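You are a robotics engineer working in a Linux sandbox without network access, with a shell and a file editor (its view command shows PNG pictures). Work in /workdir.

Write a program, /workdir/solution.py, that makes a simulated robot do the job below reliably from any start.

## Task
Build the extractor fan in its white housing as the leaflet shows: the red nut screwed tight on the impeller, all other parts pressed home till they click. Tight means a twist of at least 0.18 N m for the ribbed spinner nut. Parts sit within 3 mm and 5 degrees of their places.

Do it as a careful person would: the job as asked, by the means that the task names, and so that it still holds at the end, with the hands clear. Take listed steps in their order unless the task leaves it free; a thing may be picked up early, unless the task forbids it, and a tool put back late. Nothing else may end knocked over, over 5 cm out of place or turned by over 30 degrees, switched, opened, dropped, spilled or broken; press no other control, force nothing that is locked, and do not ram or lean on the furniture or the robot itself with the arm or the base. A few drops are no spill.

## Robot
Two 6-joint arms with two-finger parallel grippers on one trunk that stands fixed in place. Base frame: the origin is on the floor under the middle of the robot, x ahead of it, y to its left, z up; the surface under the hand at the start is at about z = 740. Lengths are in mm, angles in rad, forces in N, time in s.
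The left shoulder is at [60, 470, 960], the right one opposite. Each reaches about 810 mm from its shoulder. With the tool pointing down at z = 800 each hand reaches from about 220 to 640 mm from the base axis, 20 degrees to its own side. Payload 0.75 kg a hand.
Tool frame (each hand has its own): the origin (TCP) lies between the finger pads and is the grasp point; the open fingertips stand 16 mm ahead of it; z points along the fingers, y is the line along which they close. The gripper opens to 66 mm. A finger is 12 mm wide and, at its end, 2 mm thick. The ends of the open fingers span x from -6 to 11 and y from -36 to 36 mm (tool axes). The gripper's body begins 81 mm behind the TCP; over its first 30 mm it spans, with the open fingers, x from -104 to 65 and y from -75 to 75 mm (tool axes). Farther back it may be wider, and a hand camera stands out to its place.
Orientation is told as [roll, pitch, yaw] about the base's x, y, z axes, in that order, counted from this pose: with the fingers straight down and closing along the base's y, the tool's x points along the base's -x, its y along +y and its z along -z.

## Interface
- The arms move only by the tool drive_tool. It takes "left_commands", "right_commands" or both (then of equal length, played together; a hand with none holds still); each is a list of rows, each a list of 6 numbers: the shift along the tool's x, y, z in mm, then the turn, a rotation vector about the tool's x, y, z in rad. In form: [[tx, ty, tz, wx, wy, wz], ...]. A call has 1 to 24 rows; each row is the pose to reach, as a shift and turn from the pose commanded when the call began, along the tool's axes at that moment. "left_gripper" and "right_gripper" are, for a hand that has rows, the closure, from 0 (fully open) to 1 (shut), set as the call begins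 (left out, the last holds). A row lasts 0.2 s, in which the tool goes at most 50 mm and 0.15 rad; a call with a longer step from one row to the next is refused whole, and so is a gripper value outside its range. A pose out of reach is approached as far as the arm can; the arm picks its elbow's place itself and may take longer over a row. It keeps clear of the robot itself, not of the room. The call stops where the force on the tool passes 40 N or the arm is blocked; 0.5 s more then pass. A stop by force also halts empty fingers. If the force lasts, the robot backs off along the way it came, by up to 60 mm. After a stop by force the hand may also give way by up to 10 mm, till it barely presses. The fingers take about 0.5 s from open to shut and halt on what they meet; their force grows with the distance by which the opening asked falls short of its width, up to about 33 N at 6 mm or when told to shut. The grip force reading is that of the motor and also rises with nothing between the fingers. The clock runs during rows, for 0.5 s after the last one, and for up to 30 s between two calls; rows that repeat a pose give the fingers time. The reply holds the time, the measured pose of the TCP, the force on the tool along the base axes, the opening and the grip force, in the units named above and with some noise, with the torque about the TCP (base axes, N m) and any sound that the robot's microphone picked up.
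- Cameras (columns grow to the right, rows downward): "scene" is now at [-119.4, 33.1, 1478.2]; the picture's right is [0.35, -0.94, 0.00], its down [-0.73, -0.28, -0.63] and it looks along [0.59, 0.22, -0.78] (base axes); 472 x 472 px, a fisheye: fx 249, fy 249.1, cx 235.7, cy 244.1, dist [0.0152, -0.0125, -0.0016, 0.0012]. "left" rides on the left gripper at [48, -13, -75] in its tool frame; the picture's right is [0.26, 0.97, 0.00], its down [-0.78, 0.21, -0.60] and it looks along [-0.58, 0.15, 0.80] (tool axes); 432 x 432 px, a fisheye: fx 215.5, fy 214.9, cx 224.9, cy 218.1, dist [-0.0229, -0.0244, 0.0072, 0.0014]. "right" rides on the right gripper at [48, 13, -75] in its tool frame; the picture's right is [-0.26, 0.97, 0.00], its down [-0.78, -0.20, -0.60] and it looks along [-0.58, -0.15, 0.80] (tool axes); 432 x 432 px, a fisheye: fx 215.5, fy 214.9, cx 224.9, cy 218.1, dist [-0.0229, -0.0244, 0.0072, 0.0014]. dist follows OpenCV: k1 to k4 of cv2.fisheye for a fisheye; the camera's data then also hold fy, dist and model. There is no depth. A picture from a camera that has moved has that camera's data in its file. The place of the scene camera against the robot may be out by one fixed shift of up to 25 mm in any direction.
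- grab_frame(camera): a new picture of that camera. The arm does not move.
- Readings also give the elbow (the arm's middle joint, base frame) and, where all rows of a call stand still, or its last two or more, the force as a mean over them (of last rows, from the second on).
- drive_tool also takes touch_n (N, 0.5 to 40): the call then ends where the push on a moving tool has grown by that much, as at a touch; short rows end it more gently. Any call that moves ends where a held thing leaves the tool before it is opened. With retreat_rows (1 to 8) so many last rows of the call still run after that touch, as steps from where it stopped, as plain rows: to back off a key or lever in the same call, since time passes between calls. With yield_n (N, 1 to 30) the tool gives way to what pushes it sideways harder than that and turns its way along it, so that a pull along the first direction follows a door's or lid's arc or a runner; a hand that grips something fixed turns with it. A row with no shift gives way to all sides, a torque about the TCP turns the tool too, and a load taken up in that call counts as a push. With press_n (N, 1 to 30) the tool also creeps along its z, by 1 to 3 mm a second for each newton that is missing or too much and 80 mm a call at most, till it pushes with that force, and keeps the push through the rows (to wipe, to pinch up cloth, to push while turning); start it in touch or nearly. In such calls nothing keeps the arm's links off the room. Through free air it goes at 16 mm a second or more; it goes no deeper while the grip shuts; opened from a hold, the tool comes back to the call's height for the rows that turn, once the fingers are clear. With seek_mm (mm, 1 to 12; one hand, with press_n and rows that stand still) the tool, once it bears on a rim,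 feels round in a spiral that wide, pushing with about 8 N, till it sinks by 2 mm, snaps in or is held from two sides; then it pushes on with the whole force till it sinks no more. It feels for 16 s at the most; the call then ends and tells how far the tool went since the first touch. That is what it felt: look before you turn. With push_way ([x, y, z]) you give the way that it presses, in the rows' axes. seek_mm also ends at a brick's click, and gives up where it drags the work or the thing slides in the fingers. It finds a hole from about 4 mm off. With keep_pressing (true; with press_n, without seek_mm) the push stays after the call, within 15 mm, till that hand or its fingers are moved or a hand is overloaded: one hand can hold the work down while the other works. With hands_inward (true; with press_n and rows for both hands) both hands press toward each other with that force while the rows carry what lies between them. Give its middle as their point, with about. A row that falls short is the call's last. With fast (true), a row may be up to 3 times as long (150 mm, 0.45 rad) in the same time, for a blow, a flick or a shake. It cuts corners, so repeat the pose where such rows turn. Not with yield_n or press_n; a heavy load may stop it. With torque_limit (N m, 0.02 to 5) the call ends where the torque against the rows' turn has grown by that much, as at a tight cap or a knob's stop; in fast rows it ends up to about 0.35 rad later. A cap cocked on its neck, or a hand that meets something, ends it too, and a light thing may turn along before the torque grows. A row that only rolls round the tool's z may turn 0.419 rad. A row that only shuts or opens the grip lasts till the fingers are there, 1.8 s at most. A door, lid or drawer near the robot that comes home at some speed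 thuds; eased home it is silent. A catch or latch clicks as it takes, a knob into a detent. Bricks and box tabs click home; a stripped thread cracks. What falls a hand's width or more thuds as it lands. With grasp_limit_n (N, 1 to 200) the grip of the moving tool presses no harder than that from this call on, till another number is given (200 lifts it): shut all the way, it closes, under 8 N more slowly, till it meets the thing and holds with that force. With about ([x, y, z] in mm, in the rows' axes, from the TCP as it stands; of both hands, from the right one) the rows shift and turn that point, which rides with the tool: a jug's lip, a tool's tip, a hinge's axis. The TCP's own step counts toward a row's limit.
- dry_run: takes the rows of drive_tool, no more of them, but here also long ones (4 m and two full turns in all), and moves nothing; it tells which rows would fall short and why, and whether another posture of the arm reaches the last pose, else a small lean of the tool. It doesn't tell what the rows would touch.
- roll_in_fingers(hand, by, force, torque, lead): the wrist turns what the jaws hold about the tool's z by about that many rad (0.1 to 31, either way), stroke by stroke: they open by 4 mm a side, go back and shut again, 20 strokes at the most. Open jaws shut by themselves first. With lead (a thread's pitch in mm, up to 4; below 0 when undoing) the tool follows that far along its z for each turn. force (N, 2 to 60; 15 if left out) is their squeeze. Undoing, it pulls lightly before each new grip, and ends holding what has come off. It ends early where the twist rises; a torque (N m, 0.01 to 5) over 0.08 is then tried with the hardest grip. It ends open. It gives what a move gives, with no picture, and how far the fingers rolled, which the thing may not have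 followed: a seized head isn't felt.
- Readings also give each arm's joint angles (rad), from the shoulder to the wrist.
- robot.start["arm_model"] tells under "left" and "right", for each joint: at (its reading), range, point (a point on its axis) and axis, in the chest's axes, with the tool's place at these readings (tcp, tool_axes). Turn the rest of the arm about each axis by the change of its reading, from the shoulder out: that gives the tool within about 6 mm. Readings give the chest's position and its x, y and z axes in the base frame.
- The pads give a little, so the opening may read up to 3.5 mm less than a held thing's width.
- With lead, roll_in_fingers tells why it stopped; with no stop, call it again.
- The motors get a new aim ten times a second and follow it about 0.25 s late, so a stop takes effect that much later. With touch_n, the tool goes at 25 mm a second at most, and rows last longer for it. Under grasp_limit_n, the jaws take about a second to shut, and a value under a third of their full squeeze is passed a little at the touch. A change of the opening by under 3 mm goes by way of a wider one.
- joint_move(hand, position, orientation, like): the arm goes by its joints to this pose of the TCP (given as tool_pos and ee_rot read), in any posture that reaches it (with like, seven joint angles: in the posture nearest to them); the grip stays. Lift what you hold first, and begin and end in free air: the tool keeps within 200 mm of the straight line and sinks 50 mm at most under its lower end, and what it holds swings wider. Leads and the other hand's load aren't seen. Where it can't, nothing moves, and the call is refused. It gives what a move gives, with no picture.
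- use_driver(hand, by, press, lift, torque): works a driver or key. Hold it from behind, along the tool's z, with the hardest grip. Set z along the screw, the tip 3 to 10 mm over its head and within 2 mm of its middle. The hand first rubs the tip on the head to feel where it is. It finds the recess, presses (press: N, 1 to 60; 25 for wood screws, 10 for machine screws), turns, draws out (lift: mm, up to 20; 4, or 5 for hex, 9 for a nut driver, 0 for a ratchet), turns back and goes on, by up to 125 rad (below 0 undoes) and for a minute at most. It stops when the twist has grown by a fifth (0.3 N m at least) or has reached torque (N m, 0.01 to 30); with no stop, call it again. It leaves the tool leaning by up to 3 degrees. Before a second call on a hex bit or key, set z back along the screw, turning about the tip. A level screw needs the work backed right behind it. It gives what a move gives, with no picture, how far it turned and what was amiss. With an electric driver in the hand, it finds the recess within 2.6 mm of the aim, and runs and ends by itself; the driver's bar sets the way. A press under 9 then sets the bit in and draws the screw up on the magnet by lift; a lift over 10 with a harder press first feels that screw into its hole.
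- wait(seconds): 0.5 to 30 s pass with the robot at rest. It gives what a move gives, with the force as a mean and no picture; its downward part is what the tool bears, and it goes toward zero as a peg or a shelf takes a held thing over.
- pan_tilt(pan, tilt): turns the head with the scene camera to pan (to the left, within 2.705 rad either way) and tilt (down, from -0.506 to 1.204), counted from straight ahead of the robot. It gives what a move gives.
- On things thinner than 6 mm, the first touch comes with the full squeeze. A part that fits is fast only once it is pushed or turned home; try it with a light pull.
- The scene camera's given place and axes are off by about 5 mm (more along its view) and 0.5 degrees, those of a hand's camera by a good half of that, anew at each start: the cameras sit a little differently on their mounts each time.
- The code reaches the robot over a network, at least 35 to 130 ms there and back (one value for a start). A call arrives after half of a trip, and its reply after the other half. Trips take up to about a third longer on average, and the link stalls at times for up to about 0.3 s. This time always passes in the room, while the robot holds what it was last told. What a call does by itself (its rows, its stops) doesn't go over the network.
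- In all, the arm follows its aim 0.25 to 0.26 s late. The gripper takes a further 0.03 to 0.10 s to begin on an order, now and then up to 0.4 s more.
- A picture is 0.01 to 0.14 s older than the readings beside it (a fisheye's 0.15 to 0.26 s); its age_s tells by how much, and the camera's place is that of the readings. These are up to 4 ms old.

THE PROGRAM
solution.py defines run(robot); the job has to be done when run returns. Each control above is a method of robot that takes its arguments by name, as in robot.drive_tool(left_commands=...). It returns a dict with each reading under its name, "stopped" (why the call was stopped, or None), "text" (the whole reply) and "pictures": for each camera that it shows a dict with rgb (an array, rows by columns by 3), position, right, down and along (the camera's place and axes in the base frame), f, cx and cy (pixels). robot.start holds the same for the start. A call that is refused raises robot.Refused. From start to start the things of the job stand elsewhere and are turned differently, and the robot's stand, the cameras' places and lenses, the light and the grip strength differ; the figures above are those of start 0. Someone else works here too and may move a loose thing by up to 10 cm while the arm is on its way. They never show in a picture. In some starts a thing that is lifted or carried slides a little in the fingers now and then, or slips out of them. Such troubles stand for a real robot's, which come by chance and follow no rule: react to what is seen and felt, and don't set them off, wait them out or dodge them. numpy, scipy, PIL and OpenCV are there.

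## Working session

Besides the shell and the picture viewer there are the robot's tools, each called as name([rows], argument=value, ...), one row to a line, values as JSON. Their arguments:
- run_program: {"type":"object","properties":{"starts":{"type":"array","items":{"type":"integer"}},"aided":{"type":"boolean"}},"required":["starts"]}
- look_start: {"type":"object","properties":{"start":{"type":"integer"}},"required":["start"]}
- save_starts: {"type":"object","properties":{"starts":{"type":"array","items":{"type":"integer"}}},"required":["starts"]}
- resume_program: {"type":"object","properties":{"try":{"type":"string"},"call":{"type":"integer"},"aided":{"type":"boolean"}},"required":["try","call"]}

Start 0 reads:
time: 0.0
left_tool_pos: [267.7, 111.4, 1084.9]
left_ee_rot: [0.011, 0.005, 0.0]
left_force: [0.0, -0.2, 0.1]
left_moment: [0.02, -0.03, 0.0]
left_grip_width: 66.0
left_finger_force: 0.0
left_joint angles: [1.045, 0.208, 0.0, 1.218, 0.0, 1.728, 1.044]
left_elbow: [120.2, 366.0, 1240.9]
right_tool_pos: [311.5, -168.5, 1078.6]
right_ee_rot: [-0.009, 0.007, 0.002]
right_force: [0.0, 0.7, 1.0]
right_moment: [-0.02, 0.05, 0.01]
right_grip_width: 66.0
right_finger_force: 0.0
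right_joint angles: [0.876, 0.124, 0.0, 1.353, 0.0, 1.677, 0.874]
right_elbow: [122.0, -395.9, 1250.0]
chest position: [-0.1, -0.0, 959.9]
chest axes: [[1.0, 0.0004, 0.0], [-0.0004, 1.0, 0.0], [0.0, 0.0, 1.0]]
head pan, tilt: [0.361, 0.894]
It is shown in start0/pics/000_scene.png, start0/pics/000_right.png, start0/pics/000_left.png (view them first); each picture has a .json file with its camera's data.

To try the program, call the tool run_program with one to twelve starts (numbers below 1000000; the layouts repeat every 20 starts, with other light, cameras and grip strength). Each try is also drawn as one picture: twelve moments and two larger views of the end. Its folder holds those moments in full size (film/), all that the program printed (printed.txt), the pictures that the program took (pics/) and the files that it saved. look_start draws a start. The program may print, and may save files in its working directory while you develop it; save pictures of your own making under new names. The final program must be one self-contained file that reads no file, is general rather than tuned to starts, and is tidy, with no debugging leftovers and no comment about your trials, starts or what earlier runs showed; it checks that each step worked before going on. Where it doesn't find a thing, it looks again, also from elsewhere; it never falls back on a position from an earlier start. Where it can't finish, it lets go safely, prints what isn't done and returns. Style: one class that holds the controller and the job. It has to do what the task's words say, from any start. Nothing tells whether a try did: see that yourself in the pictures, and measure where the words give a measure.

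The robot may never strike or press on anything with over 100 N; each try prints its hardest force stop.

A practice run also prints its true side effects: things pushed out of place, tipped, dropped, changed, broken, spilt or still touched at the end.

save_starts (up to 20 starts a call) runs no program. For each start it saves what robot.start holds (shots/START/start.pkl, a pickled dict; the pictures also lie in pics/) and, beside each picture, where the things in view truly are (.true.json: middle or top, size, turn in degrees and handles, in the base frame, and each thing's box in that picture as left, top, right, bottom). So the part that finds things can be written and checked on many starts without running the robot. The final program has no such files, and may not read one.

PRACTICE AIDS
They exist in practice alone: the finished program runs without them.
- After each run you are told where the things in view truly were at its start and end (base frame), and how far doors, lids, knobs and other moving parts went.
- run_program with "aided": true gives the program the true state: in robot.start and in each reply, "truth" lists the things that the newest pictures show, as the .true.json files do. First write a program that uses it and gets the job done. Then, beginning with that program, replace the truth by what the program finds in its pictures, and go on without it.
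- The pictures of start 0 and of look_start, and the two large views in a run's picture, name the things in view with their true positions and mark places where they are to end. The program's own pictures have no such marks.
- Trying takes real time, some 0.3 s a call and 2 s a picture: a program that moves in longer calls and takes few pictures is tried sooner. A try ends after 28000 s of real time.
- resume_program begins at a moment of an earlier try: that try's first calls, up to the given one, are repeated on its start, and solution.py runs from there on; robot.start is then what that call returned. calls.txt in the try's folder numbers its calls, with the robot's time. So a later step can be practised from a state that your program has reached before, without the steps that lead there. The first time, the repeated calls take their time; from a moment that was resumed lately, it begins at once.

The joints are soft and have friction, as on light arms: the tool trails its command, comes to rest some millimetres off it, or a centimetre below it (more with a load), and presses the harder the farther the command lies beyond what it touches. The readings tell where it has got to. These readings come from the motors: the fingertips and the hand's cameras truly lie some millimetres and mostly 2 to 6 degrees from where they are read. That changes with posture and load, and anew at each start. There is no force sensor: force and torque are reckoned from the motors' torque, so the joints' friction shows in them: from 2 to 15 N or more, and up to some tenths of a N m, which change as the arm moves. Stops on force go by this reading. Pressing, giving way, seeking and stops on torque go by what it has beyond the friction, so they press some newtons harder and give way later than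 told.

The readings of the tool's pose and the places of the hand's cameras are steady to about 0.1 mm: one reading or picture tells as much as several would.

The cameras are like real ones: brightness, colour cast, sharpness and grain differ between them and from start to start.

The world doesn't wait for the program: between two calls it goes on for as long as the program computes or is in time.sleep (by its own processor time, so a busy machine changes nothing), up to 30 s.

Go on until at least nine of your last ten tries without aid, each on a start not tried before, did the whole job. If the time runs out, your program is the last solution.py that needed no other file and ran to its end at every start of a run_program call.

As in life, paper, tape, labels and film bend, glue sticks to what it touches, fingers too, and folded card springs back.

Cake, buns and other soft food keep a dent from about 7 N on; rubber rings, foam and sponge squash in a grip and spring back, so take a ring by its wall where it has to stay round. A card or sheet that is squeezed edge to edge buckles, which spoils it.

```bash
cd /workdir; ls -laR . | head -50; cat start0/pics/*.json; nproc; free -g; python3 -c "import cv2, scipy, numpy; print(cv2.__version__, scipy.__version__, numpy.__version__)"; pip list 2>/dev/null
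```

```text
.:
total 16
drwxr-xr-x  4 agent agent 4096 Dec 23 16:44 .
drwxr-xr-x 22 root  root  4096 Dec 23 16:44 ..
drwxr-xr-x  2 agent agent 4096 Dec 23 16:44 pics
drwxr-xr-x  3 agent agent 4096 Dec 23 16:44 start0

./pics:
total 8
drwxr-xr-x 2 agent agent 4096 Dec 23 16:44 .
drwxr-xr-x 4 agent agent 4096 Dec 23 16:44 ..

./start0:
total 12
drwxr-xr-x 3 agent agent 4096 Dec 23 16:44 .
drwxr-xr-x 4 agent agent 4096 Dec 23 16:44 ..
drwxr-xr-x 2 agent agent 4096 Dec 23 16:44 pics

./start0/pics:
total 840
drwxr-xr-x 2 agent agent   4096 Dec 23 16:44 .
drwxr-xr-x 3 agent agent   4096 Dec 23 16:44 ..
-rw-r--r-- 1 agent agent    272 Jan  1  1970 000_left.json
-rw-r--r-- 1 agent agent 263488 Jan  1  1970 000_left.png
-rw-r--r-- 1 agent agent    275 Jan  1  1970 000_right.json
-rw-r--r-- 1 agent agent 232486 Jan  1  1970 000_right.png
-rw-r--r-- 1 agent agent    270 Jan  1  1970 000_scene.json
-rw-r--r-- 1 agent agent 336703 Jan  1  1970 000_scene.png
{"position": [219.9, 99.2, 1159.4], "right": [-0.2559, 0.9666, 0.0122], "down": [0.7785, 0.1987, 0.5955], "along": [0.5731, 0.1619, -0.8033], "f": 215.5, "cx": 224.9, "cy": 218.1, "fy": 214.9, "dist": [-0.0229, -0.0244, 0.0072, 0.0014], "model": "fisheye", "age_s": 0.203}{"position": [264.6, -155.0, 1154.8], "right": [0.254, 0.9672, -0.0099], "down": [0.7798, -0.1987, 0.5937], "along": [0.5722, -0.1584, -0.8046], "f": 215.5, "cx": 224.9, "cy": 218.1, "fy": 214.9, "dist": [-0.0229, -0.0244, 0.0072, 0.0014], "model": "fisheye", "age_s": 0.159}{"position": [-119.4, 33.1, 1478.2], "right": [0.354, -0.9353, 0.0], "down": [-0.7294, -0.276, -0.626], "along": [0.5854, 0.2216, -0.7798], "f": 249.0, "cx": 235.7, "cy": 244.1, "fy": 249.1, "dist": [0.0152, -0.0125, -0.0016, 0.0012], "model": "fisheye", "age_s": 0.189}2
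               total        used        free      shared  buff/cache   available
Mem:               3           0           3           0           0           3
Swap:              0           0           0
4.12.0 1.16.1 2.3.5
```

View /workdir/start0/pics/000_scene.png

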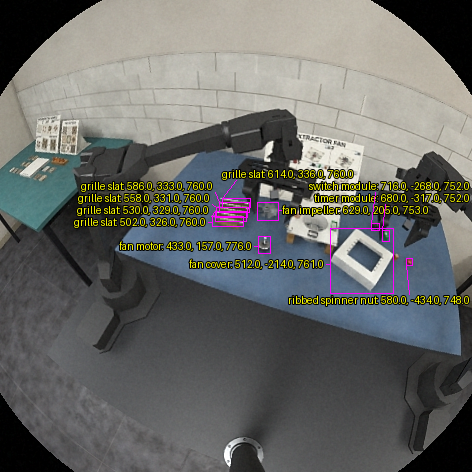

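View /workdir/start0/pics/000_right.png

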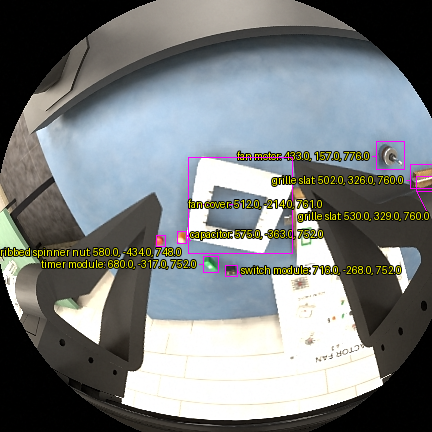

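View /workdir/start0/pics/000_left.png

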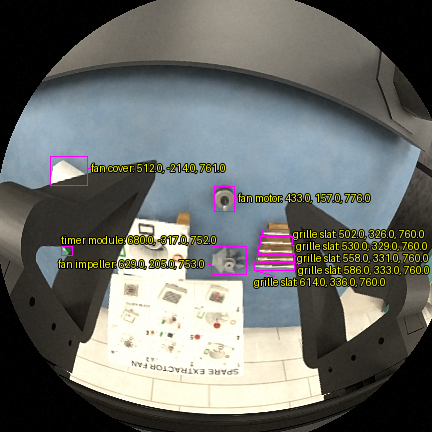

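save_starts(starts=[0,1,2,3,4,5,6,7,8,9,10,11,12,13,14,15,16,17,18,19])

```text
shots/0: start.pkl, pics/000_scene.true.json, pics/000_right.true.json, pics/000_left.true.json
shots/1: start.pkl, pics/000_scene.true.json, pics/000_right.true.json, pics/000_left.true.json
shots/2: start.pkl, pics/000_scene.true.json, pics/000_right.true.json, pics/000_left.true.json
shots/3: start.pkl, pics/000_scene.true.json, pics/000_right.true.json, pics/000_left.true.json
shots/4: start.pkl, pics/000_scene.true.json, pics/000_right.true.json, pics/000_left.true.json
shots/5: start.pkl, pics/000_scene.true.json, pics/000_right.true.json, pics/000_left.true.json
shots/6: start.pkl, pics/000_scene.true.json, pics/000_right.true.json, pics/000_left.true.json
shots/7: start.pkl, pics/000_scene.true.json, pics/000_right.true.json, pics/000_left.true.json
shots/8: start.pkl, pics/000_scene.true.json, pics/000_right.true.json, pics/000_left.true.json
shots/9: start.pkl, pics/000_scene.true.json, pics/000_right.true.json, pics/000_left.true.json
shots/10: start.pkl, pics/000_scene.true.json, pics/000_right.true.json, pics/000_left.true.json
shots/11: start.pkl, pics/000_scene.true.json, pics/000_right.true.json, pics/000_left.true.json
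shots/12: start.pkl, pics/000_scene.true.json, pics/000_right.true.json, pics/000_left.true.json
shots/13: start.pkl, pics/000_scene.true.json, pics/000_right.true.json, pics/000_left.true.json
shots/14: start.pkl, pics/000_scene.true.json, pics/000_right.true.json, pics/000_left.true.json
shots/15: start.pkl, pics/000_scene.true.json, pics/000_right.true.json, pics/000_left.true.json
shots/16: start.pkl, pics/000_scene.true.json, pics/000_right.true.json, pics/000_left.true.json
shots/17: start.pkl, pics/000_scene.true.json, pics/000_right.true.json, pics/000_left.true.json
shots/18: start.pkl, pics/000_scene.true.json, pics/000_right.true.json, pics/000_left.true.json
shots/19: start.pkl, pics/000_scene.true.json, pics/000_right.true.json, pics/000_left.true.json
```

look_start(start=1)

```text
time: 0.0
left_tool_pos: [329.4, 129.7, 986.5]
left_ee_rot: [0.009, 0.007, -0.002]
left_force: [0.8, -0.8, 0.1]
left_moment: [0.02, -0.02, -0.04]
left_grip_width: 66.1
left_finger_force: 0.1
left_joint angles: [0.901, 0.279, 0.0, 1.445, 0.0, 1.429, 0.899]
left_elbow: [147.0, 360.1, 1232.0]
right_tool_pos: [318.8, -155.1, 1059.6]
right_ee_rot: [-0.007, 0.005, 0.002]
right_force: [-0.3, 0.4, 0.6]
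right_moment: [0.02, -0.04, -0.01]
right_grip_width: 66.1
right_finger_force: 0.1
right_joint angles: [0.883, 0.171, 0.0, 1.353, 0.0, 1.627, 0.881]
right_elbow: [129.9, -385.0, 1244.8]
chest position: [0.1, -0.1, 960.1]
chest axes: [[1.0, 0.0, 0.0], [0.0, 1.0, 0.0], [0.0, 0.0, 1.0]]
head pan, tilt: [0.337, 1.201]
pictures: runs/002_start1/pics/000_scene.png, runs/002_start1/pics/000_right.png, runs/002_start1/pics/000_left.png
```

```bash
cd /workdir; cat shots/0/pics/*.true.json; echo; python3 -c "
import pickle
s=pickle.load(open('shots/0/start.pkl','rb'))
for k,v in s.items():
    if k=='pictures':
        for c,p in v.items(): print(c,{a:(b if a!='rgb' else b.shape) for a,b in p.items()})
    else: print(k,':',repr(v))
"; ls shots/0/pics
```

```text
{"time_s": 0.0, "things": [{"name": "fan impeller", "centre": [629.0, 205.0, 753.0], "size": [91.0, 93.0, 26.0], "yaw": -88.0, "tilt": 0, "foot_top_z": [740.0, 766.0], "box": [211, 246, 246, 274]}, {"name": "fan motor", "centre": [433.0, 157.0, 776.0], "size": [42.0, 42.0, 72.0], "yaw": -91.0, "tilt": 0, "foot_top_z": [740.0, 812.0], "box": [214, 186, 234, 211]}, {"name": "ribbed spinner nut", "centre": [580.0, -434.0, 748.0], "size": [26.0, 26.0, 16.0], "yaw": -77.0, "tilt": 0, "foot_top_z": [740.0, 756.0]}, {"name": "capacitor", "centre": [575.0, -363.0, 752.0], "size": [18.0, 18.0, 25.0], "yaw": -86.0, "tilt": 0, "foot_top_z": [740.0, 765.0]}, {"name": "timer module", "centre": [680.0, -317.0, 752.0], "size": [16.0, 40.0, 25.0], "yaw": -70.0, "tilt": 0, "foot_top_z": [740.0, 765.0], "box": [61, 246, 72, 255]}, {"name": "switch module", "centre": [716.0, -268.0, 752.0], "size": [28.0, 18.0, 24.0], "yaw": -90.0, "tilt": 0, "foot_top_z": [740.0, 764.0]}, {"name": "fan cover", "centre": [512.0, -214.0, 761.0], "size": [184.0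, 184.0, 42.0], "yaw": -115.0, "tilt": 0, "foot_top_z": [740.0, 782.0], "box": [50, 156, 87, 185]}, {"name": "grille slat", "centre": [502.0, 326.0, 760.0], "size": [127.0, 5.0, 20.0], "yaw": -85.0, "tilt": 0, "foot_top_z": [750.0, 770.0], "box": [262, 229, 289, 235]}, {"name": "grille slat", "centre": [530.0, 329.0, 760.0], "size": [127.0, 5.0, 20.0], "yaw": -85.0, "tilt": 0, "foot_top_z": [750.0, 770.0], "box": [260, 236, 292, 245]}, {"name": "grille slat", "centre": [558.0, 331.0, 760.0], "size": [127.0, 5.0, 20.0], "yaw": -85.0, "tilt": 0, "foot_top_z": [750.0, 770.0], "box": [258, 245, 293, 254]}, {"name": "grille slat", "centre": [586.0, 333.0, 760.0], "size": [127.0, 5.0, 20.0], "yaw": -85.0, "tilt": 0, "foot_top_z": [750.0, 770.0], "box": [257, 253, 294, 262]}, {"name": "grille slat", "centre": [614.0, 336.0, 760.0], "size": [127.0, 5.0, 20.0], "yaw": -85.0, "tilt": 0, "foot_top_z": [750.0, 770.0], "box": [254, 261, 294, 270]}]}{"time_s": 0.0, "things": [{"name": "fan impeller", "centre": [629.0, 205.0, 753.0], "size": [91.0, 93.0, 26.0], "yaw": -88.0, "tilt": 0, "foot_top_z": [740.0, 766.0]}, {"name": "fan motor", "centre": [433.0, 157.0, 776.0], "size": [42.0, 42.0, 72.0], "yaw": -91.0, "tilt": 0, "foot_top_z": [740.0, 812.0], "box": [376, 141, 404, 169]}, {"name": "ribbed spinner nut", "centre": [580.0, -434.0, 748.0], "size": [26.0, 26.0, 16.0], "yaw": -77.0, "tilt": 0, "foot_top_z": [740.0, 756.0], "box": [156, 235, 165, 246]}, {"name": "capacitor", "centre": [575.0, -363.0, 752.0], "size": [18.0, 18.0, 25.0], "yaw": -86.0, "tilt": 0, "foot_top_z": [740.0, 765.0], "box": [177, 231, 186, 243]}, {"name": "timer module", "centre": [680.0, -317.0, 752.0], "size": [16.0, 40.0, 25.0], "yaw": -70.0, "tilt": 0, "foot_top_z": [740.0, 765.0], "box": [203, 256, 218, 272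]}, {"name": "switch module", "centre": [716.0, -268.0, 752.0], "size": [28.0, 18.0, 24.0], "yaw": -90.0, "tilt": 0, "foot_top_z": [740.0, 764.0], "box": [225, 265, 237, 276]}, {"name": "fan cover", "centre": [512.0, -214.0, 761.0], "size": [184.0, 184.0, 42.0], "yaw": -115.0, "tilt": 0, "foot_top_z": [740.0, 782.0], "box": [188, 157, 292, 253]}, {"name": "grille slat", "centre": [502.0, 326.0, 760.0], "size": [127.0, 5.0, 20.0], "yaw": -85.0, "tilt": 0, "foot_top_z": [750.0, 770.0], "box": [410, 164, 442, 188]}, {"name": "grille slat", "centre": [530.0, 329.0, 760.0], "size": [127.0, 5.0, 20.0], "yaw": -85.0, "tilt": 0, "foot_top_z": [750.0, 770.0], "box": [416, 176, 437, 191]}, {"name": "grille slat", "centre": [558.0, 331.0, 760.0], "size": [127.0, 5.0, 20.0], "yaw": -85.0, "tilt": 0, "foot_top_z": [750.0, 770.0]}, {"name": "grille slat", "centre": [586.0, 333.0, 760.0], "size": [127.0, 5.0, 20.0], "yaw": -85.0, "tilt": 0, "foot_top_z": [750.0, 770.0]}, {"name": "grille slat", "centre": [614.0, 336.0, 760.0], "size": [127.0, 5.0, 20.0], "yaw": -85.0, "tilt": 0, "foot_top_z": [750.0, 770.0]}]}{"time_s": 0.0, "things": [{"name": "fan impeller", "centre": [629.0, 205.0, 753.0], "size": [91.0, 93.0, 26.0], "yaw": -88.0, "tilt": 0, "foot_top_z": [740.0, 766.0], "box": [257, 202, 278, 220]}, {"name": "fan motor", "centre": [433.0, 157.0, 776.0], "size": [42.0, 42.0, 72.0], "yaw": -91.0, "tilt": 0, "foot_top_z": [740.0, 812.0], "box": [258, 236, 270, 253]}, {"name": "ribbed spinner nut", "centre": [580.0, -434.0, 748.0], "size": [26.0, 26.0, 16.0], "yaw": -77.0, "tilt": 0, "foot_top_z": [740.0, 756.0], "box": [406, 258, 412, 265]}, {"name": "capacitor", "centre": [575.0, -363.0, 752.0], "size": [18.0, 18.0, 25.0], "yaw": -86.0, "tilt": 0, "foot_top_z": [740.0, 765.0]}, {"name":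 "timer module", "centre": [680.0, -317.0, 752.0], "size": [16.0, 40.0, 25.0], "yaw": -70.0, "tilt": 0, "foot_top_z": [740.0, 765.0], "box": [382, 230, 389, 241]}, {"name": "switch module", "centre": [716.0, -268.0, 752.0], "size": [28.0, 18.0, 24.0], "yaw": -90.0, "tilt": 0, "foot_top_z": [740.0, 764.0], "box": [371, 223, 379, 230]}, {"name": "fan cover", "centre": [512.0, -214.0, 761.0], "size": [184.0, 184.0, 42.0], "yaw": -115.0, "tilt": 0, "foot_top_z": [740.0, 782.0], "box": [330, 228, 393, 293]}, {"name": "grille slat", "centre": [502.0, 326.0, 760.0], "size": [127.0, 5.0, 20.0], "yaw": -85.0, "tilt": 0, "foot_top_z": [750.0, 770.0], "box": [212, 216, 243, 226]}, {"name": "grille slat", "centre": [530.0, 329.0, 760.0], "size": [127.0, 5.0, 20.0], "yaw": -85.0, "tilt": 0, "foot_top_z": [750.0, 770.0], "box": [215, 211, 246, 221]}, {"name": "grille slat", "centre": [558.0, 331.0, 760.0], "size": [127.0, 5.0, 20.0], "yaw": -85.0, "tilt": 0, "foot_top_z": [750.0, 770.0], "box": [216, 207, 247, 217]}, {"name": "grille slat", "centre": [586.0, 333.0, 760.0], "size": [127.0, 5.0, 20.0], "yaw": -85.0, "tilt": 0, "foot_top_z": [750.0, 770.0], "box": [219, 202, 249, 212]}, {"name": "grille slat", "centre": [614.0, 336.0, 760.0], "size": [127.0, 5.0, 20.0], "yaw": -85.0, "tilt": 0, "foot_top_z": [750.0, 770.0], "box": [222, 198, 250, 207]}]}
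stopped : None
text : 'time: 0.0\nleft_tool_pos: [267.7, 111.4, 1084.9]\nleft_ee_rot: [0.011, 0.005, 0.0]\nleft_force: [0.0, -0.2, 0.1]\nleft_moment: [0.02, -0.03, 0.0]\nleft_grip_width: 66.0\nleft_finger_force: 0.0\nleft_joint angles: [1.045, 0.208, 0.0, 1.218, 0.0, 1.728, 1.044]\nleft_elbow: [120.2, 366.0, 1240.9]\nright_tool_pos: [311.5, -168.5, 1078.6]\nright_ee_rot: [-0.009, 0.007, 0.002]\nright_force: [0.0, 0.7, 1.0]\nright_moment: [-0.02, 0.05, 0.01]\nright_grip_width: 66.0\nright_finger_force: 0.0\nright_joint angles: [0.876, 0.124, 0.0, 1.353, 0.0, 1.677, 0.874]\nright_elbow: [122.0, -395.9, 1250.0]\nchest position: [-0.1, -0.0, 959.9]\nchest axes: [[1.0, 0.0004, 0.0], [-0.0004, 1.0, 0.0], [0.0, 0.0, 1.0]]\nhead pan, tilt: [0.361, 0.894]'
time : 0.0
left_tool_pos : [267.7, 111.4, 1084.9]
left_ee_rot : [0.011, 0.005, 0.0]
left_force : [0.0, -0.2, 0.1]
left_moment : [0.02, -0.03, 0.0]
left_grip_width : 66.0
left_finger_force : 0.0
left_joint angles : [1.045, 0.208, 0.0, 1.218, 0.0, 1.728, 1.044]
left_elbow : [120.2, 366.0, 1240.9]
right_tool_pos : [311.5, -168.5, 1078.6]
right_ee_rot : [-0.009, 0.007, 0.002]
right_force : [0.0, 0.7, 1.0]
right_moment : [-0.02, 0.05, 0.01]
right_grip_width : 66.0
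right_finger_force : 0.0
right_joint angles : [0.876, 0.124, 0.0, 1.353, 0.0, 1.677, 0.874]
right_elbow : [122.0, -395.9, 1250.0]
chest position : [-0.1, -0.0, 959.9]
chest axes : [[1.0, 0.0004, 0.0], [-0.0004, 1.0, 0.0], [0.0, 0.0, 1.0]]
head pan, tilt : [0.361, 0.894]
scene {'position': array([-119.4,   33.1, 1478.2]), 'right': array([ 0.354 , -0.9353,  0.    ]), 'down': array([-0.7294, -0.276 , -0.626 ]), 'along': array([ 0.5854,  0.2216, -0.7798]), 'f': 249.0, 'cx': 235.7, 'cy': 244.1, 'fy': 249.1, 'dist': array([ 0.0152, -0.0125, -0.0016,  0.0012]), 'model': 'fisheye', 'age_s': 0.189, 'rgb': (472, 472, 3)}
right {'position': array([ 264.6, -155. , 1154.8]), 'right': array([ 0.254 ,  0.9672, -0.0099]), 'down': array([ 0.7798, -0.1987,  0.5937]), 'along': array([ 0.5722, -0.1584, -0.8046]), 'f': 215.5, 'cx': 224.9, 'cy': 218.1, 'fy': 214.9, 'dist': array([-0.0229, -0.0244,  0.0072,  0.0014]), 'model': 'fisheye', 'age_s': 0.159, 'rgb': (432, 432, 3)}
left {'position': array([ 219.9,   99.2, 1159.4]), 'right': array([-0.2559,  0.9666,  0.0122]), 'down': array([0.7785, 0.1987, 0.5955]), 'along': array([ 0.5731,  0.1619, -0.8033]), 'f': 215.5, 'cx': 224.9, 'cy': 218.1, 'fy': 214.9, 'dist': array([-0.0229, -0.0244,  0.0072,  0.0014]), 'model': 'fisheye', 'age_s': 0.203, 'rgb': (432, 432, 3)}
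arm_model : {'left': {'at': [1.04563, 0.20804, 0.0, 1.21807, 0.00035, 1.72788, 1.04406], 'range': [[-3.05433, 3.05433], [-1.81514, 1.22173], [0.0, 0.0], [0.03491, 3.10669], [-3.05433, 3.05433], [-1.8326, 2.19911], [-3.05433, 3.05433]], 'point': [[60.0, 470.0, -48.0], [60.0, 470.0, 0.0], [60.0, 470.0, 0.0], [120.3, 366.0, 281.2], [219.5, 194.7, 310.1], [269.1, 109.1, 324.5], [268.4, 110.2, 219.8]], 'axis': [[0.0, 0.0, -1.0], [0.8652, 0.5014, 0.0], [0.0, 0.0, 0.0], [0.8652, 0.5014, 0.0], [-0.4961, 0.8562, -0.1443], [0.8653, 0.5013, -0.0004], [0.0065, -0.0105, 0.9999]], 'slides': [False, False, False, False, False, False, False], 'tcp': [267.9, 111.2, 124.8], 'tool_axes': [[-1.0, 0.0008, 0.0057], [0.0009, 0.9999, 0.0104], [-0.0057, 0.0105, -0.9999]]}, 'right': {'at': [0.87581, 0.12392, 0.0, 1.35333, 0.0, 1.67691, 0.87354], 'range': [[-3.05433, 3.05433], [-1.81514, 1.22173], [0.0, 0.0], [0.03491, 3.10669], [-3.05433, 3.05433], [-1.8326, 2.19911], [-3.05433, 3.05433]], 'point': [[60.0, -470.0, -48.1], [60.0, -470.0, 0.0], [60.0, -470.0, 0.0], [121.6, -396.1, 290.3], [249.1, -243.2, 309.0], [312.8, -166.7, 318.4], [312.0, -167.7, 213.7]], 'axis': [[0.0, 0.0, 1.0], [-0.7681, 0.6404, 0.0], [0.0, 0.0, 0.0], [-0.7681, 0.6404, 0.0], [0.6376, 0.7647, 0.0935], [-0.7681, 0.6404, 0.0001], [-0.008, -0.0095, -0.9999]], 'slides': [False, False, False, False, False, False, False], 'tcp': [311.3, -168.6, 118.7], 'tool_axes': [[-1.0, -0.0014, 0.0072], [-0.0015, 1.0, -0.0094], [-0.0072, -0.0095, -0.9999]]}}
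000_left.json
000_left.png
000_left.true.json
000_right.json
000_right.png
000_right.true.json
000_scene.json
000_scene.png
000_scene.true.json
```

View /workdir/runs/002_start1/pics/000_scene.png

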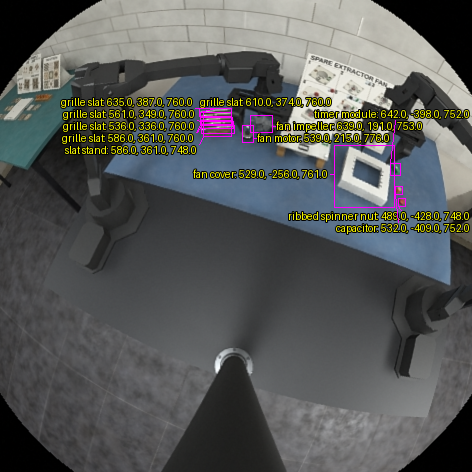

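```bash
cd /workdir; python3 -c "
import json,pickle
for s in range(20):
    print('--',s)
    T={}
    for c in ['scene','left','right']:
        for t in json.load(open(f'shots/{s}/pics/000_{c}.true.json'))['things']:
            T[(t['name'],tuple(t['centre']))]=t
    sl=[]
    for (n,c),t in sorted(T.items()):
        if n=='grille slat': sl.append((c[:2],t['yaw'])); continue
        print('  ',n,c,t['size'],t['yaw'],[ (k,v) for k,v in t.items() if k not in ('name','centre','size','yaw','tilt','foot_top_z','box')])
    print('   slats',sl)
    st=pickle.load(open(f'shots/{s}/start.pkl','rb'))
    print('  ',st['left_tool_pos'],st['right_tool_pos'],st['head pan, tilt'], st['pictures']['scene']['position'], st['pictures']['left']['f'],st['pictures']['left']['rgb'].shape,st['pictures']['scene']['rgb'].shape, st['chest position'])
"
```

```text
-- 0
   capacitor (575.0, -363.0, 752.0) [18.0, 18.0, 25.0] -86.0 []
   fan cover (512.0, -214.0, 761.0) [184.0, 184.0, 42.0] -115.0 []
   fan impeller (629.0, 205.0, 753.0) [91.0, 93.0, 26.0] -88.0 []
   fan motor (433.0, 157.0, 776.0) [42.0, 42.0, 72.0] -91.0 []
   ribbed spinner nut (580.0, -434.0, 748.0) [26.0, 26.0, 16.0] -77.0 []
   switch module (716.0, -268.0, 752.0) [28.0, 18.0, 24.0] -90.0 []
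   timer module (680.0, -317.0, 752.0) [16.0, 40.0, 25.0] -70.0 []
   slats [((502.0, 326.0), -85.0), ((530.0, 329.0), -85.0), ((558.0, 331.0), -85.0), ((586.0, 333.0), -85.0), ((614.0, 336.0), -85.0)]
   [267.7, 111.4, 1084.9] [311.5, -168.5, 1078.6] [0.361, 0.894] [-119.4   33.1 1478.2] 215.5 (432, 432, 3) (472, 472, 3) [-0.1, -0.0, 959.9]
-- 1
   capacitor (532.0, -409.0, 752.0) [18.0, 18.0, 25.0] -66.0 []
   fan cover (529.0, -256.0, 761.0) [184.0, 184.0, 42.0] -95.0 []
   fan impeller (639.0, 191.0, 753.0) [91.0, 93.0, 26.0] -70.0 []
   fan motor (539.0, 215.0, 776.0) [42.0, 42.0, 72.0] -96.0 []
   ribbed spinner nut (489.0, -428.0, 748.0) [26.0, 26.0, 16.0] -105.0 []
   slat stand (586.0, 361.0, 748.0) [100.0, 140.0, 17.0] -63.0 []
   switch module (712.0, -400.0, 752.0) [28.0, 18.0, 24.0] -75.0 []
   timer module (642.0, -398.0, 752.0) [16.0, 40.0, 25.0] -55.0 []
   slats [((536.0, 336.0), -63.0), ((561.0, 349.0), -63.0), ((586.0, 361.0), -63.0), ((610.0, 374.0), -63.0), ((635.0, 387.0), -63.0)]
   [329.4, 129.7, 986.5] [318.8, -155.1, 1059.6] [0.337, 1.201] [-144.5   21.9 1453.6] 215.5 (432, 432, 3) (472, 472, 3) [0.1, -0.1, 960.1]
-- 2
   fan cover (588.0, -229.0, 761.0) [184.0, 184.0, 42.0] -86.0 []
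   fan impeller (651.0, 189.0, 753.0) [91.0, 93.0, 26.0] -113.0 []
   fan motor (534.0, 205.0, 776.0) [42.0, 42.0, 72.0] -59.0 []
   ribbed spinner nut (539.0, -394.0, 748.0) [26.0, 26.0, 16.0] -82.0 []
   slat stand (603.0, 355.0, 748.0) [100.0, 140.0, 17.0] -121.0 []
   switch module (671.0, -430.0, 752.0) [28.0, 18.0, 24.0] -81.0 []
   timer module (638.0, -372.0, 752.0) [16.0, 40.0, 25.0] -58.0 []
   slats [((555.0, 383.0), -121.0), ((579.0, 369.0), -121.0), ((603.0, 355.0), -121.0), ((627.0, 340.0), -121.0), ((651.0, 326.0), -121.0)]
   [340.8, 94.7, 984.7] [322.3, -147.0, 1030.7] [-0.143, 0.557] [ -94.3  -16.2 1513.5] 215.5 (432, 432, 3) (472, 472, 3) [-0.1, -0.2, 959.9]
-- 3
   capacitor (672.0, -396.0, 752.0) [18.0, 18.0, 25.0] -99.0 []
   fan cover (511.0, -204.0, 761.0) [184.0, 184.0, 42.0] -104.0 []
   fan impeller (550.0, 193.0, 753.0) [91.0, 93.0, 26.0] -76.0 []
   fan motor (397.0, 137.0, 776.0) [42.0, 42.0, 72.0] -95.0 []
   ribbed spinner nut (405.0, -409.0, 748.0) [26.0, 26.0, 16.0] -70.0 []
   slat stand (549.0, 342.0, 748.0) [100.0, 140.0, 17.0] -103.0 []
   switch module (713.0, -339.0, 752.0) [28.0, 18.0, 24.0] -69.0 []
   timer module (498.0, -428.0, 752.0) [16.0, 40.0, 25.0] -73.0 []
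   slats [((494.0, 354.0), -103.0), ((521.0, 348.0), -103.0), ((549.0, 342.0), -103.0), ((576.0, 336.0), -103.0), ((603.0, 330.0), -103.0)]
   [325.4, 141.3, 1035.4] [309.9, -171.8, 1081.4] [0.278, 1.182] [-141.5   18.6 1454.8] 215.5 (432, 432, 3) (472, 472, 3) [0.0, 0.1, 960.3]
-- 4
   capacitor (448.0, -386.0, 752.0) [18.0, 18.0, 25.0] -88.0 []
   fan cover (551.0, -243.0, 761.0) [184.0, 184.0, 42.0] -76.0 []
   fan impeller (560.0, 175.0, 753.0) [91.0, 93.0, 26.0] -88.0 []
   fan motor (417.0, 179.0, 776.0) [42.0, 42.0, 72.0] -74.0 []
   ribbed spinner nut (391.0, -360.0, 748.0) [26.0, 26.0, 16.0] -59.0 []
   switch module (726.0, -288.0, 752.0) [28.0, 18.0, 24.0] -116.0 []
   timer module (640.0, -405.0, 752.0) [16.0, 40.0, 25.0] -90.0 []
   slats [((527.0, 391.0), -115.0), ((552.0, 380.0), -115.0), ((577.0, 368.0), -115.0), ((603.0, 356.0), -115.0), ((628.0, 345.0), -115.0)]
   [341.0, 96.0, 1038.2] [331.5, -122.8, 1018.4] [0.173, 0.557] [ -94.7   19.5 1513.7] 215.5 (432, 432, 3) (472, 472, 3) [-0.1, -0.0, 960.0]
-- 5
   fan cover (523.0, -222.0, 761.0) [184.0, 184.0, 42.0] -81.0 []
   fan impeller (561.0, 208.0, 753.0) [91.0, 93.0, 26.0] -117.0 []
   fan motor (459.0, 61.0, 776.0) [42.0, 42.0, 72.0] -72.0 []
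   ribbed spinner nut (376.0, -372.0, 748.0) [26.0, 26.0, 16.0] -111.0 []
   slat stand (601.0, 384.0, 748.0) [100.0, 140.0, 17.0] -58.0 []
   timer module (757.0, -319.0, 752.0) [16.0, 40.0, 25.0] -91.0 []
   slats [((554.0, 354.0), -58.0), ((577.0, 369.0), -58.0), ((601.0, 384.0), -58.0), ((625.0, 399.0), -58.0), ((649.0, 414.0), -58.0)]
   [333.0, 120.7, 985.7] [331.7, -122.8, 985.9] [-0.068, 0.887] [-112.9   -6.4 1479. ] 215.5 (432, 432, 3) (472, 472, 3) [-0.0, 0.0, 959.9]
-- 6
   capacitor (556.0, -420.0, 752.0) [18.0, 18.0, 25.0] -97.0 []
   fan cover (535.0, -255.0, 761.0) [184.0, 184.0, 42.0] -89.0 []
   fan impeller (619.0, 243.0, 753.0) [91.0, 93.0, 26.0] -87.0 []
   fan motor (397.0, 56.0, 776.0) [42.0, 42.0, 72.0] -114.0 []
   ribbed spinner nut (400.0, -266.0, 748.0) [26.0, 26.0, 16.0] -53.0 []
   slat stand (598.0, 379.0, 748.0) [100.0, 140.0, 17.0] -80.0 []
   switch module (603.0, -441.0, 752.0) [28.0, 18.0, 24.0] -114.0 []
   timer module (670.0, -276.0, 752.0) [16.0, 40.0, 25.0] -83.0 []
   slats [((543.0, 369.0), -80.0), ((571.0, 374.0), -80.0), ((598.0, 379.0), -80.0), ((626.0, 384.0), -80.0), ((654.0, 389.0), -80.0)]
   [333.4, 118.2, 985.3] [313.0, -165.6, 1092.5] [-0.047, 1.161] [-136.8   -3.3 1456.3] 215.5 (432, 432, 3) (472, 472, 3) [0.1, 0.0, 960.0]
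-- 7
   capacitor (608.0, -407.0, 752.0) [18.0, 18.0, 25.0] -89.0 []
   fan cover (537.0, -240.0, 761.0) [184.0, 184.0, 42.0] -84.0 []
   fan impeller (634.0, 221.0, 753.0) [91.0, 93.0, 26.0] -95.0 []
   fan motor (489.0, 127.0, 776.0) [42.0, 42.0, 72.0] -55.0 []
   ribbed spinner nut (434.0, -409.0, 748.0) [26.0, 26.0, 16.0] -57.0 []
   slat stand (462.0, 348.0, 748.0) [100.0, 140.0, 17.0] -77.0 []
   switch module (722.0, -343.0, 752.0) [28.0, 18.0, 24.0] -117.0 []
   timer module (681.0, -298.0, 752.0) [16.0, 40.0, 25.0] -94.0 []
   slats [((408.0, 335.0), -77.0), ((435.0, 342.0), -77.0), ((462.0, 348.0), -77.0), ((489.0, 354.0), -77.0), ((517.0, 360.0), -77.0)]
   [330.6, 126.4, 1010.1] [310.3, -170.4, 1062.4] [0.367, 0.745] [-109.8   37.3 1493.1] 215.5 (432, 432, 3) (472, 472, 3) [0.1, 0.1, 960.0]
-- 8
   capacitor (434.0, -290.0, 752.0) [18.0, 18.0, 25.0] -112.0 []
   fan cover (575.0, -225.0, 761.0) [184.0, 184.0, 42.0] -74.0 []
   fan impeller (555.0, 232.0, 753.0) [91.0, 93.0, 26.0] -86.0 []
   fan motor (451.0, 178.0, 776.0) [42.0, 42.0, 72.0] -79.0 []
   ribbed spinner nut (491.0, -397.0, 748.0) [26.0, 26.0, 16.0] -116.0 []
   slat stand (605.0, 371.0, 748.0) [100.0, 140.0, 17.0] -91.0 []
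   switch module (775.0, -362.0, 752.0) [28.0, 18.0, 24.0] -121.0 []
   timer module (590.0, -433.0, 752.0) [16.0, 40.0, 25.0] -109.0 []
   slats [((549.0, 373.0), -91.0), ((577.0, 372.0), -91.0), ((605.0, 371.0), -91.0), ((633.0, 371.0), -91.0), ((661.0, 370.0), -91.0)]
   [328.3, 131.6, 986.1] [267.7, -111.0, 1064.2] [0.328, 0.838] [-114.4   31.5 1483.6] 215.5 (432, 432, 3) (472, 472, 3) [0.1, 0.3, 959.8]
-- 9
   capacitor (516.0, -436.0, 752.0) [18.0, 18.0, 25.0] -98.0 []
   fan cover (588.0, -231.0, 761.0) [184.0, 184.0, 42.0] -68.0 []
   fan impeller (620.0, 240.0, 753.0) [91.0, 93.0, 26.0] -80.0 []
   fan motor (513.0, 134.0, 776.0) [42.0, 42.0, 72.0] -71.0 []
   ribbed spinner nut (397.0, -253.0, 748.0) [26.0, 26.0, 16.0] -79.0 []
   switch module (717.0, -394.0, 752.0) [28.0, 18.0, 24.0] -102.0 []
   timer module (632.0, -430.0, 752.0) [16.0, 40.0, 25.0] -112.0 []
   slats [((565.0, 393.0), -99.0), ((593.0, 389.0), -99.0), ((620.0, 384.0), -99.0), ((648.0, 379.0), -99.0), ((675.0, 375.0), -99.0)]
   [259.4, 130.6, 1095.9] [322.5, -146.5, 1027.7] [0.241, 0.489] [ -94.    27.8 1521.4] 215.5 (432, 432, 3) (472, 472, 3) [-0.0, 0.2, 960.1]
-- 10
   capacitor (438.0, -391.0, 752.0) [18.0, 18.0, 25.0] -72.0 []
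   fan cover (552.0, -248.0, 761.0) [184.0, 184.0, 42.0] -93.0 []
   fan impeller (641.0, 214.0, 753.0) [91.0, 93.0, 26.0] -91.0 []
   fan motor (539.0, 224.0, 776.0) [42.0, 42.0, 72.0] -73.0 []
   ribbed spinner nut (601.0, -440.0, 748.0) [26.0, 26.0, 16.0] -75.0 []
   slat stand (477.0, 357.0, 748.0) [100.0, 140.0, 17.0] -67.0 []
   switch module (726.0, -370.0, 752.0) [28.0, 18.0, 24.0] -123.0 []
   timer module (601.0, -375.0, 752.0) [16.0, 40.0, 25.0] -90.0 []
   slats [((426.0, 335.0), -67.0), ((452.0, 346.0), -67.0), ((477.0, 357.0), -67.0), ((503.0, 368.0), -67.0), ((529.0, 379.0), -67.0)]
   [335.5, 113.5, 1017.1] [331.9, -122.9, 985.7] [0.0, 1.194] [-1.400e+02 -1.000e-01  1.454e+03] 215.5 (432, 432, 3) (472, 472, 3) [0.1, 0.1, 960.1]
-- 11
   capacitor (550.0, -361.0, 752.0) [18.0, 18.0, 25.0] -108.0 []
   fan cover (513.0, -229.0, 761.0) [184.0, 184.0, 42.0] -90.0 []
   fan impeller (616.0, 177.0, 753.0) [91.0, 93.0, 26.0] -109.0 []
   fan motor (416.0, 152.0, 776.0) [42.0, 42.0, 72.0] -114.0 []
   ribbed spinner nut (414.0, -354.0, 748.0) [26.0, 26.0, 16.0] -85.0 []
   slat stand (453.0, 329.0, 748.0) [100.0, 140.0, 17.0] -93.0 []
   switch module (678.0, -299.0, 752.0) [28.0, 18.0, 24.0] -101.0 []
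   timer module (746.0, -309.0, 752.0) [16.0, 40.0, 25.0] -121.0 []
   slats [((397.0, 332.0), -93.0), ((425.0, 330.0), -93.0), ((453.0, 329.0), -93.0), ((481.0, 327.0), -93.0), ((509.0, 326.0), -93.0)]
   [279.6, 78.4, 1073.4] [260.7, -127.3, 1098.5] [-0.417, 1.141] [-141.1  -29.3 1457.6] 215.5 (432, 432, 3) (472, 472, 3) [-0.1, -0.1, 960.0]
-- 12
   capacitor (436.0, -382.0, 752.0) [18.0, 18.0, 25.0] -112.0 []
   fan cover (550.0, -216.0, 761.0) [184.0, 184.0, 42.0] -85.0 []
   fan impeller (603.0, 180.0, 753.0) [91.0, 93.0, 26.0] -101.0 []
   fan motor (386.0, 78.0, 776.0) [42.0, 42.0, 72.0] -100.0 []
   ribbed spinner nut (395.0, -245.0, 748.0) [26.0, 26.0, 16.0] -118.0 []
   switch module (684.0, -419.0, 752.0) [28.0, 18.0, 24.0] -94.0 []
   timer module (724.0, -338.0, 752.0) [16.0, 40.0, 25.0] -97.0 []
   slats [((482.0, 368.0), -111.0), ((508.0, 358.0), -111.0), ((534.0, 348.0), -111.0), ((560.0, 338.0), -111.0), ((586.0, 327.0), -111.0)]
   [272.5, 100.1, 1061.5] [266.3, -115.6, 1077.0] [0.405, 0.838] [-117.1   38.6 1483.7] 215.5 (432, 432, 3) (472, 472, 3) [0.1, -0.0, 960.1]
-- 13
   capacitor (604.0, -390.0, 752.0) [18.0, 18.0, 25.0] -101.0 []
   fan cover (540.0, -247.0, 761.0) [184.0, 184.0, 42.0] -87.0 []
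   fan impeller (589.0, 184.0, 753.0) [91.0, 93.0, 26.0] -110.0 []
   fan motor (414.0, 83.0, 776.0) [42.0, 42.0, 72.0] -106.0 []
   ribbed spinner nut (404.0, -359.0, 748.0) [26.0, 26.0, 16.0] -65.0 []
   slat stand (502.0, 346.0, 748.0) [100.0, 140.0, 17.0] -65.0 []
   switch module (725.0, -301.0, 752.0) [28.0, 18.0, 24.0] -93.0 []
   timer module (757.0, -377.0, 752.0) [16.0, 40.0, 25.0] -82.0 []
   slats [((451.0, 323.0), -65.0), ((477.0, 334.0), -65.0), ((502.0, 346.0), -65.0), ((528.0, 358.0), -65.0), ((553.0, 369.0), -65.0)]
   [336.9, 110.2, 985.7] [267.8, -111.7, 1082.3] [0.272, 1.201] [-143.1   17.9 1453.6] 215.5 (432, 432, 3) (472, 472, 3) [0.0, 0.1, 959.9]
-- 14
   capacitor (539.0, -419.0, 752.0) [18.0, 18.0, 25.0] -112.0 []
   fan cover (513.0, -213.0, 761.0) [184.0, 184.0, 42.0] -109.0 []
   fan impeller (662.0, 171.0, 753.0) [91.0, 93.0, 26.0] -69.0 []
   fan motor (475.0, 190.0, 776.0) [42.0, 42.0, 72.0] -115.0 []
   ribbed spinner nut (461.0, -402.0, 748.0) [26.0, 26.0, 16.0] -112.0 []
   switch module (655.0, -404.0, 752.0) [28.0, 18.0, 24.0] -104.0 []
   timer module (744.0, -390.0, 752.0) [16.0, 40.0, 25.0] -56.0 []
   slats [((547.0, 389.0), -87.0), ((575.0, 390.0), -87.0), ((603.0, 392.0), -87.0), ((631.0, 393.0), -87.0), ((659.0, 394.0), -87.0)]
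   [323.3, 144.9, 1022.0] [312.6, -167.3, 1097.9] [-0.201, 0.674] [-101.   -21.6 1500.5] 215.5 (432, 432, 3) (472, 472, 3) [-0.1, -0.0, 959.9]
-- 15
   capacitor (433.0, -293.0, 752.0) [18.0, 18.0, 25.0] -129.0 []
   fan cover (560.0, -236.0, 761.0) [184.0, 184.0, 42.0] -93.0 []
   fan impeller (610.0, 172.0, 753.0) [91.0, 93.0, 26.0] -98.0 []
   fan motor (371.0, 69.0, 776.0) [42.0, 42.0, 72.0] -76.0 []
   ribbed spinner nut (606.0, -375.0, 748.0) [26.0, 26.0, 16.0] -118.0 []
   slat stand (491.0, 332.0, 748.0) [100.0, 140.0, 17.0] -70.0 []
   switch module (646.0, -434.0, 752.0) [28.0, 18.0, 24.0] -83.0 []
   timer module (552.0, -428.0, 752.0) [16.0, 40.0, 25.0] -80.0 []
   slats [((438.0, 313.0), -70.0), ((464.0, 322.0), -70.0), ((491.0, 332.0), -70.0), ((517.0, 341.0), -70.0), ((543.0, 351.0), -70.0)]
   [336.4, 111.8, 1005.4] [374.6, -186.1, 1021.2] [-0.246, 1.065] [-130.1  -19.3 1463.4] 215.5 (432, 432, 3) (472, 472, 3) [0.1, 0.1, 960.0]
-- 16
   capacitor (538.0, -406.0, 752.0) [18.0, 18.0, 25.0] -96.0 []
   fan cover (569.0, -244.0, 761.0) [184.0, 184.0, 42.0] -79.0 []
   fan impeller (549.0, 174.0, 753.0) [91.0, 93.0, 26.0] -85.0 []
   fan motor (407.0, 135.0, 776.0) [42.0, 42.0, 72.0] -89.0 []
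   ribbed spinner nut (418.0, -344.0, 748.0) [26.0, 26.0, 16.0] -65.0 []
   slat stand (494.0, 325.0, 748.0) [100.0, 140.0, 17.0] -69.0 []
   switch module (714.0, -298.0, 752.0) [28.0, 18.0, 24.0] -85.0 []
   timer module (589.0, -439.0, 752.0) [16.0, 40.0, 25.0] -75.0 []
   slats [((442.0, 305.0), -69.0), ((468.0, 315.0), -69.0), ((494.0, 325.0), -69.0), ((520.0, 336.0), -69.0), ((547.0, 346.0), -69.0)]
   [381.0, 172.2, 985.4] [328.4, -132.3, 1028.2] [-0.182, 1.059] [-128.4  -14.3 1463.9] 215.5 (432, 432, 3) (472, 472, 3) [0.1, -0.1, 960.1]
-- 17
   capacitor (509.0, -425.0, 752.0) [18.0, 18.0, 25.0] -68.0 []
   fan cover (522.0, -216.0, 761.0) [184.0, 184.0, 42.0] -82.0 []
   fan impeller (642.0, 200.0, 753.0) [91.0, 93.0, 26.0] -86.0 []
   fan motor (475.0, 155.0, 776.0) [42.0, 42.0, 72.0] -70.0 []
   ribbed spinner nut (381.0, -398.0, 748.0) [26.0, 26.0, 16.0] -59.0 []
   switch module (768.0, -288.0, 752.0) [28.0, 18.0, 24.0] -94.0 []
   timer module (644.0, -399.0, 752.0) [16.0, 40.0, 25.0] -119.0 []
   slats [((446.0, 374.0), -78.0), ((473.0, 380.0), -78.0), ((500.0, 386.0), -78.0), ((528.0, 392.0), -78.0), ((555.0, 397.0), -78.0)]
   [272.3, 101.2, 1064.0] [385.3, -162.9, 985.2] [-0.344, 1.201] [-144.6  -22.3 1453.5] 215.5 (432, 432, 3) (472, 472, 3) [0.1, -0.0, 960.0]
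-- 18
   capacitor (594.0, -372.0, 752.0) [18.0, 18.0, 25.0] -76.0 []
   fan cover (456.0, -220.0, 761.0) [184.0, 184.0, 42.0] -77.0 []
   fan impeller (595.0, 174.0, 753.0) [91.0, 93.0, 26.0] -84.0 []
   fan motor (404.0, 64.0, 776.0) [42.0, 42.0, 72.0] -59.0 []
   ribbed spinner nut (533.0, -398.0, 748.0) [26.0, 26.0, 16.0] -124.0 []
   slat stand (470.0, 360.0, 748.0) [100.0, 140.0, 17.0] -109.0 []
   switch module (767.0, -304.0, 752.0) [28.0, 18.0, 24.0] -67.0 []
   timer module (681.0, -268.0, 752.0) [16.0, 40.0, 25.0] -94.0 []
   slats [((417.0, 378.0), -109.0), ((444.0, 369.0), -109.0), ((470.0, 360.0), -109.0), ((497.0, 351.0), -109.0), ((523.0, 341.0), -109.0)]
   [334.0, 119.0, 1029.2] [311.2, -169.5, 1110.5] [-0.284, 0.728] [-106.   -29.4 1494.8] 215.5 (432, 432, 3) (472, 472, 3) [-0.3, 0.1, 959.9]
-- 19
   capacitor (586.0, -398.0, 752.0) [18.0, 18.0, 25.0] -53.0 []
   fan cover (451.0, -218.0, 761.0) [184.0, 184.0, 42.0] -54.0 []
   fan impeller (595.0, 170.0, 753.0) [91.0, 93.0, 26.0] -96.0 []
   fan motor (481.0, 210.0, 776.0) [42.0, 42.0, 72.0] -63.0 []
   ribbed spinner nut (467.0, -380.0, 748.0) [26.0, 26.0, 16.0] -117.0 []
   slat stand (564.0, 353.0, 748.0) [100.0, 140.0, 17.0] -114.0 []
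   switch module (759.0, -362.0, 752.0) [28.0, 18.0, 24.0] -100.0 []
   timer module (640.0, -327.0, 752.0) [16.0, 40.0, 25.0] -93.0 []
   slats [((512.0, 376.0), -114.0), ((538.0, 364.0), -114.0), ((564.0, 353.0), -114.0), ((589.0, 342.0), -114.0), ((615.0, 330.0), -114.0)]
   [321.9, 148.8, 1054.9] [322.6, -146.2, 1051.0] [0.175, 0.908] [-115.8   16.1 1476.9] 215.5 (432, 432, 3) (472, 472, 3) [-0.1, -0.1, 959.9]
```

```bash
cd /workdir; mkdir -p v; python3 -c "
import cv2,numpy as np
ims=[]
for s in range(6):
    im=cv2.imread(f'shots/{s}/pics/000_left.png'); ims.append(im)
cv2.imwrite('v/a.png',np.vstack([np.hstack(ims[:3]),np.hstack(ims[3:])]))
im=cv2.imread('shots/0/pics/000_left.png')[::-1,::-1]
cv2.imwrite('v/b.png',cv2.resize(im[40:260,110:350],None,fx=4.5,fy=4.5,interpolation=cv2.INTER_CUBIC))
"
```

```text
(no output)
```

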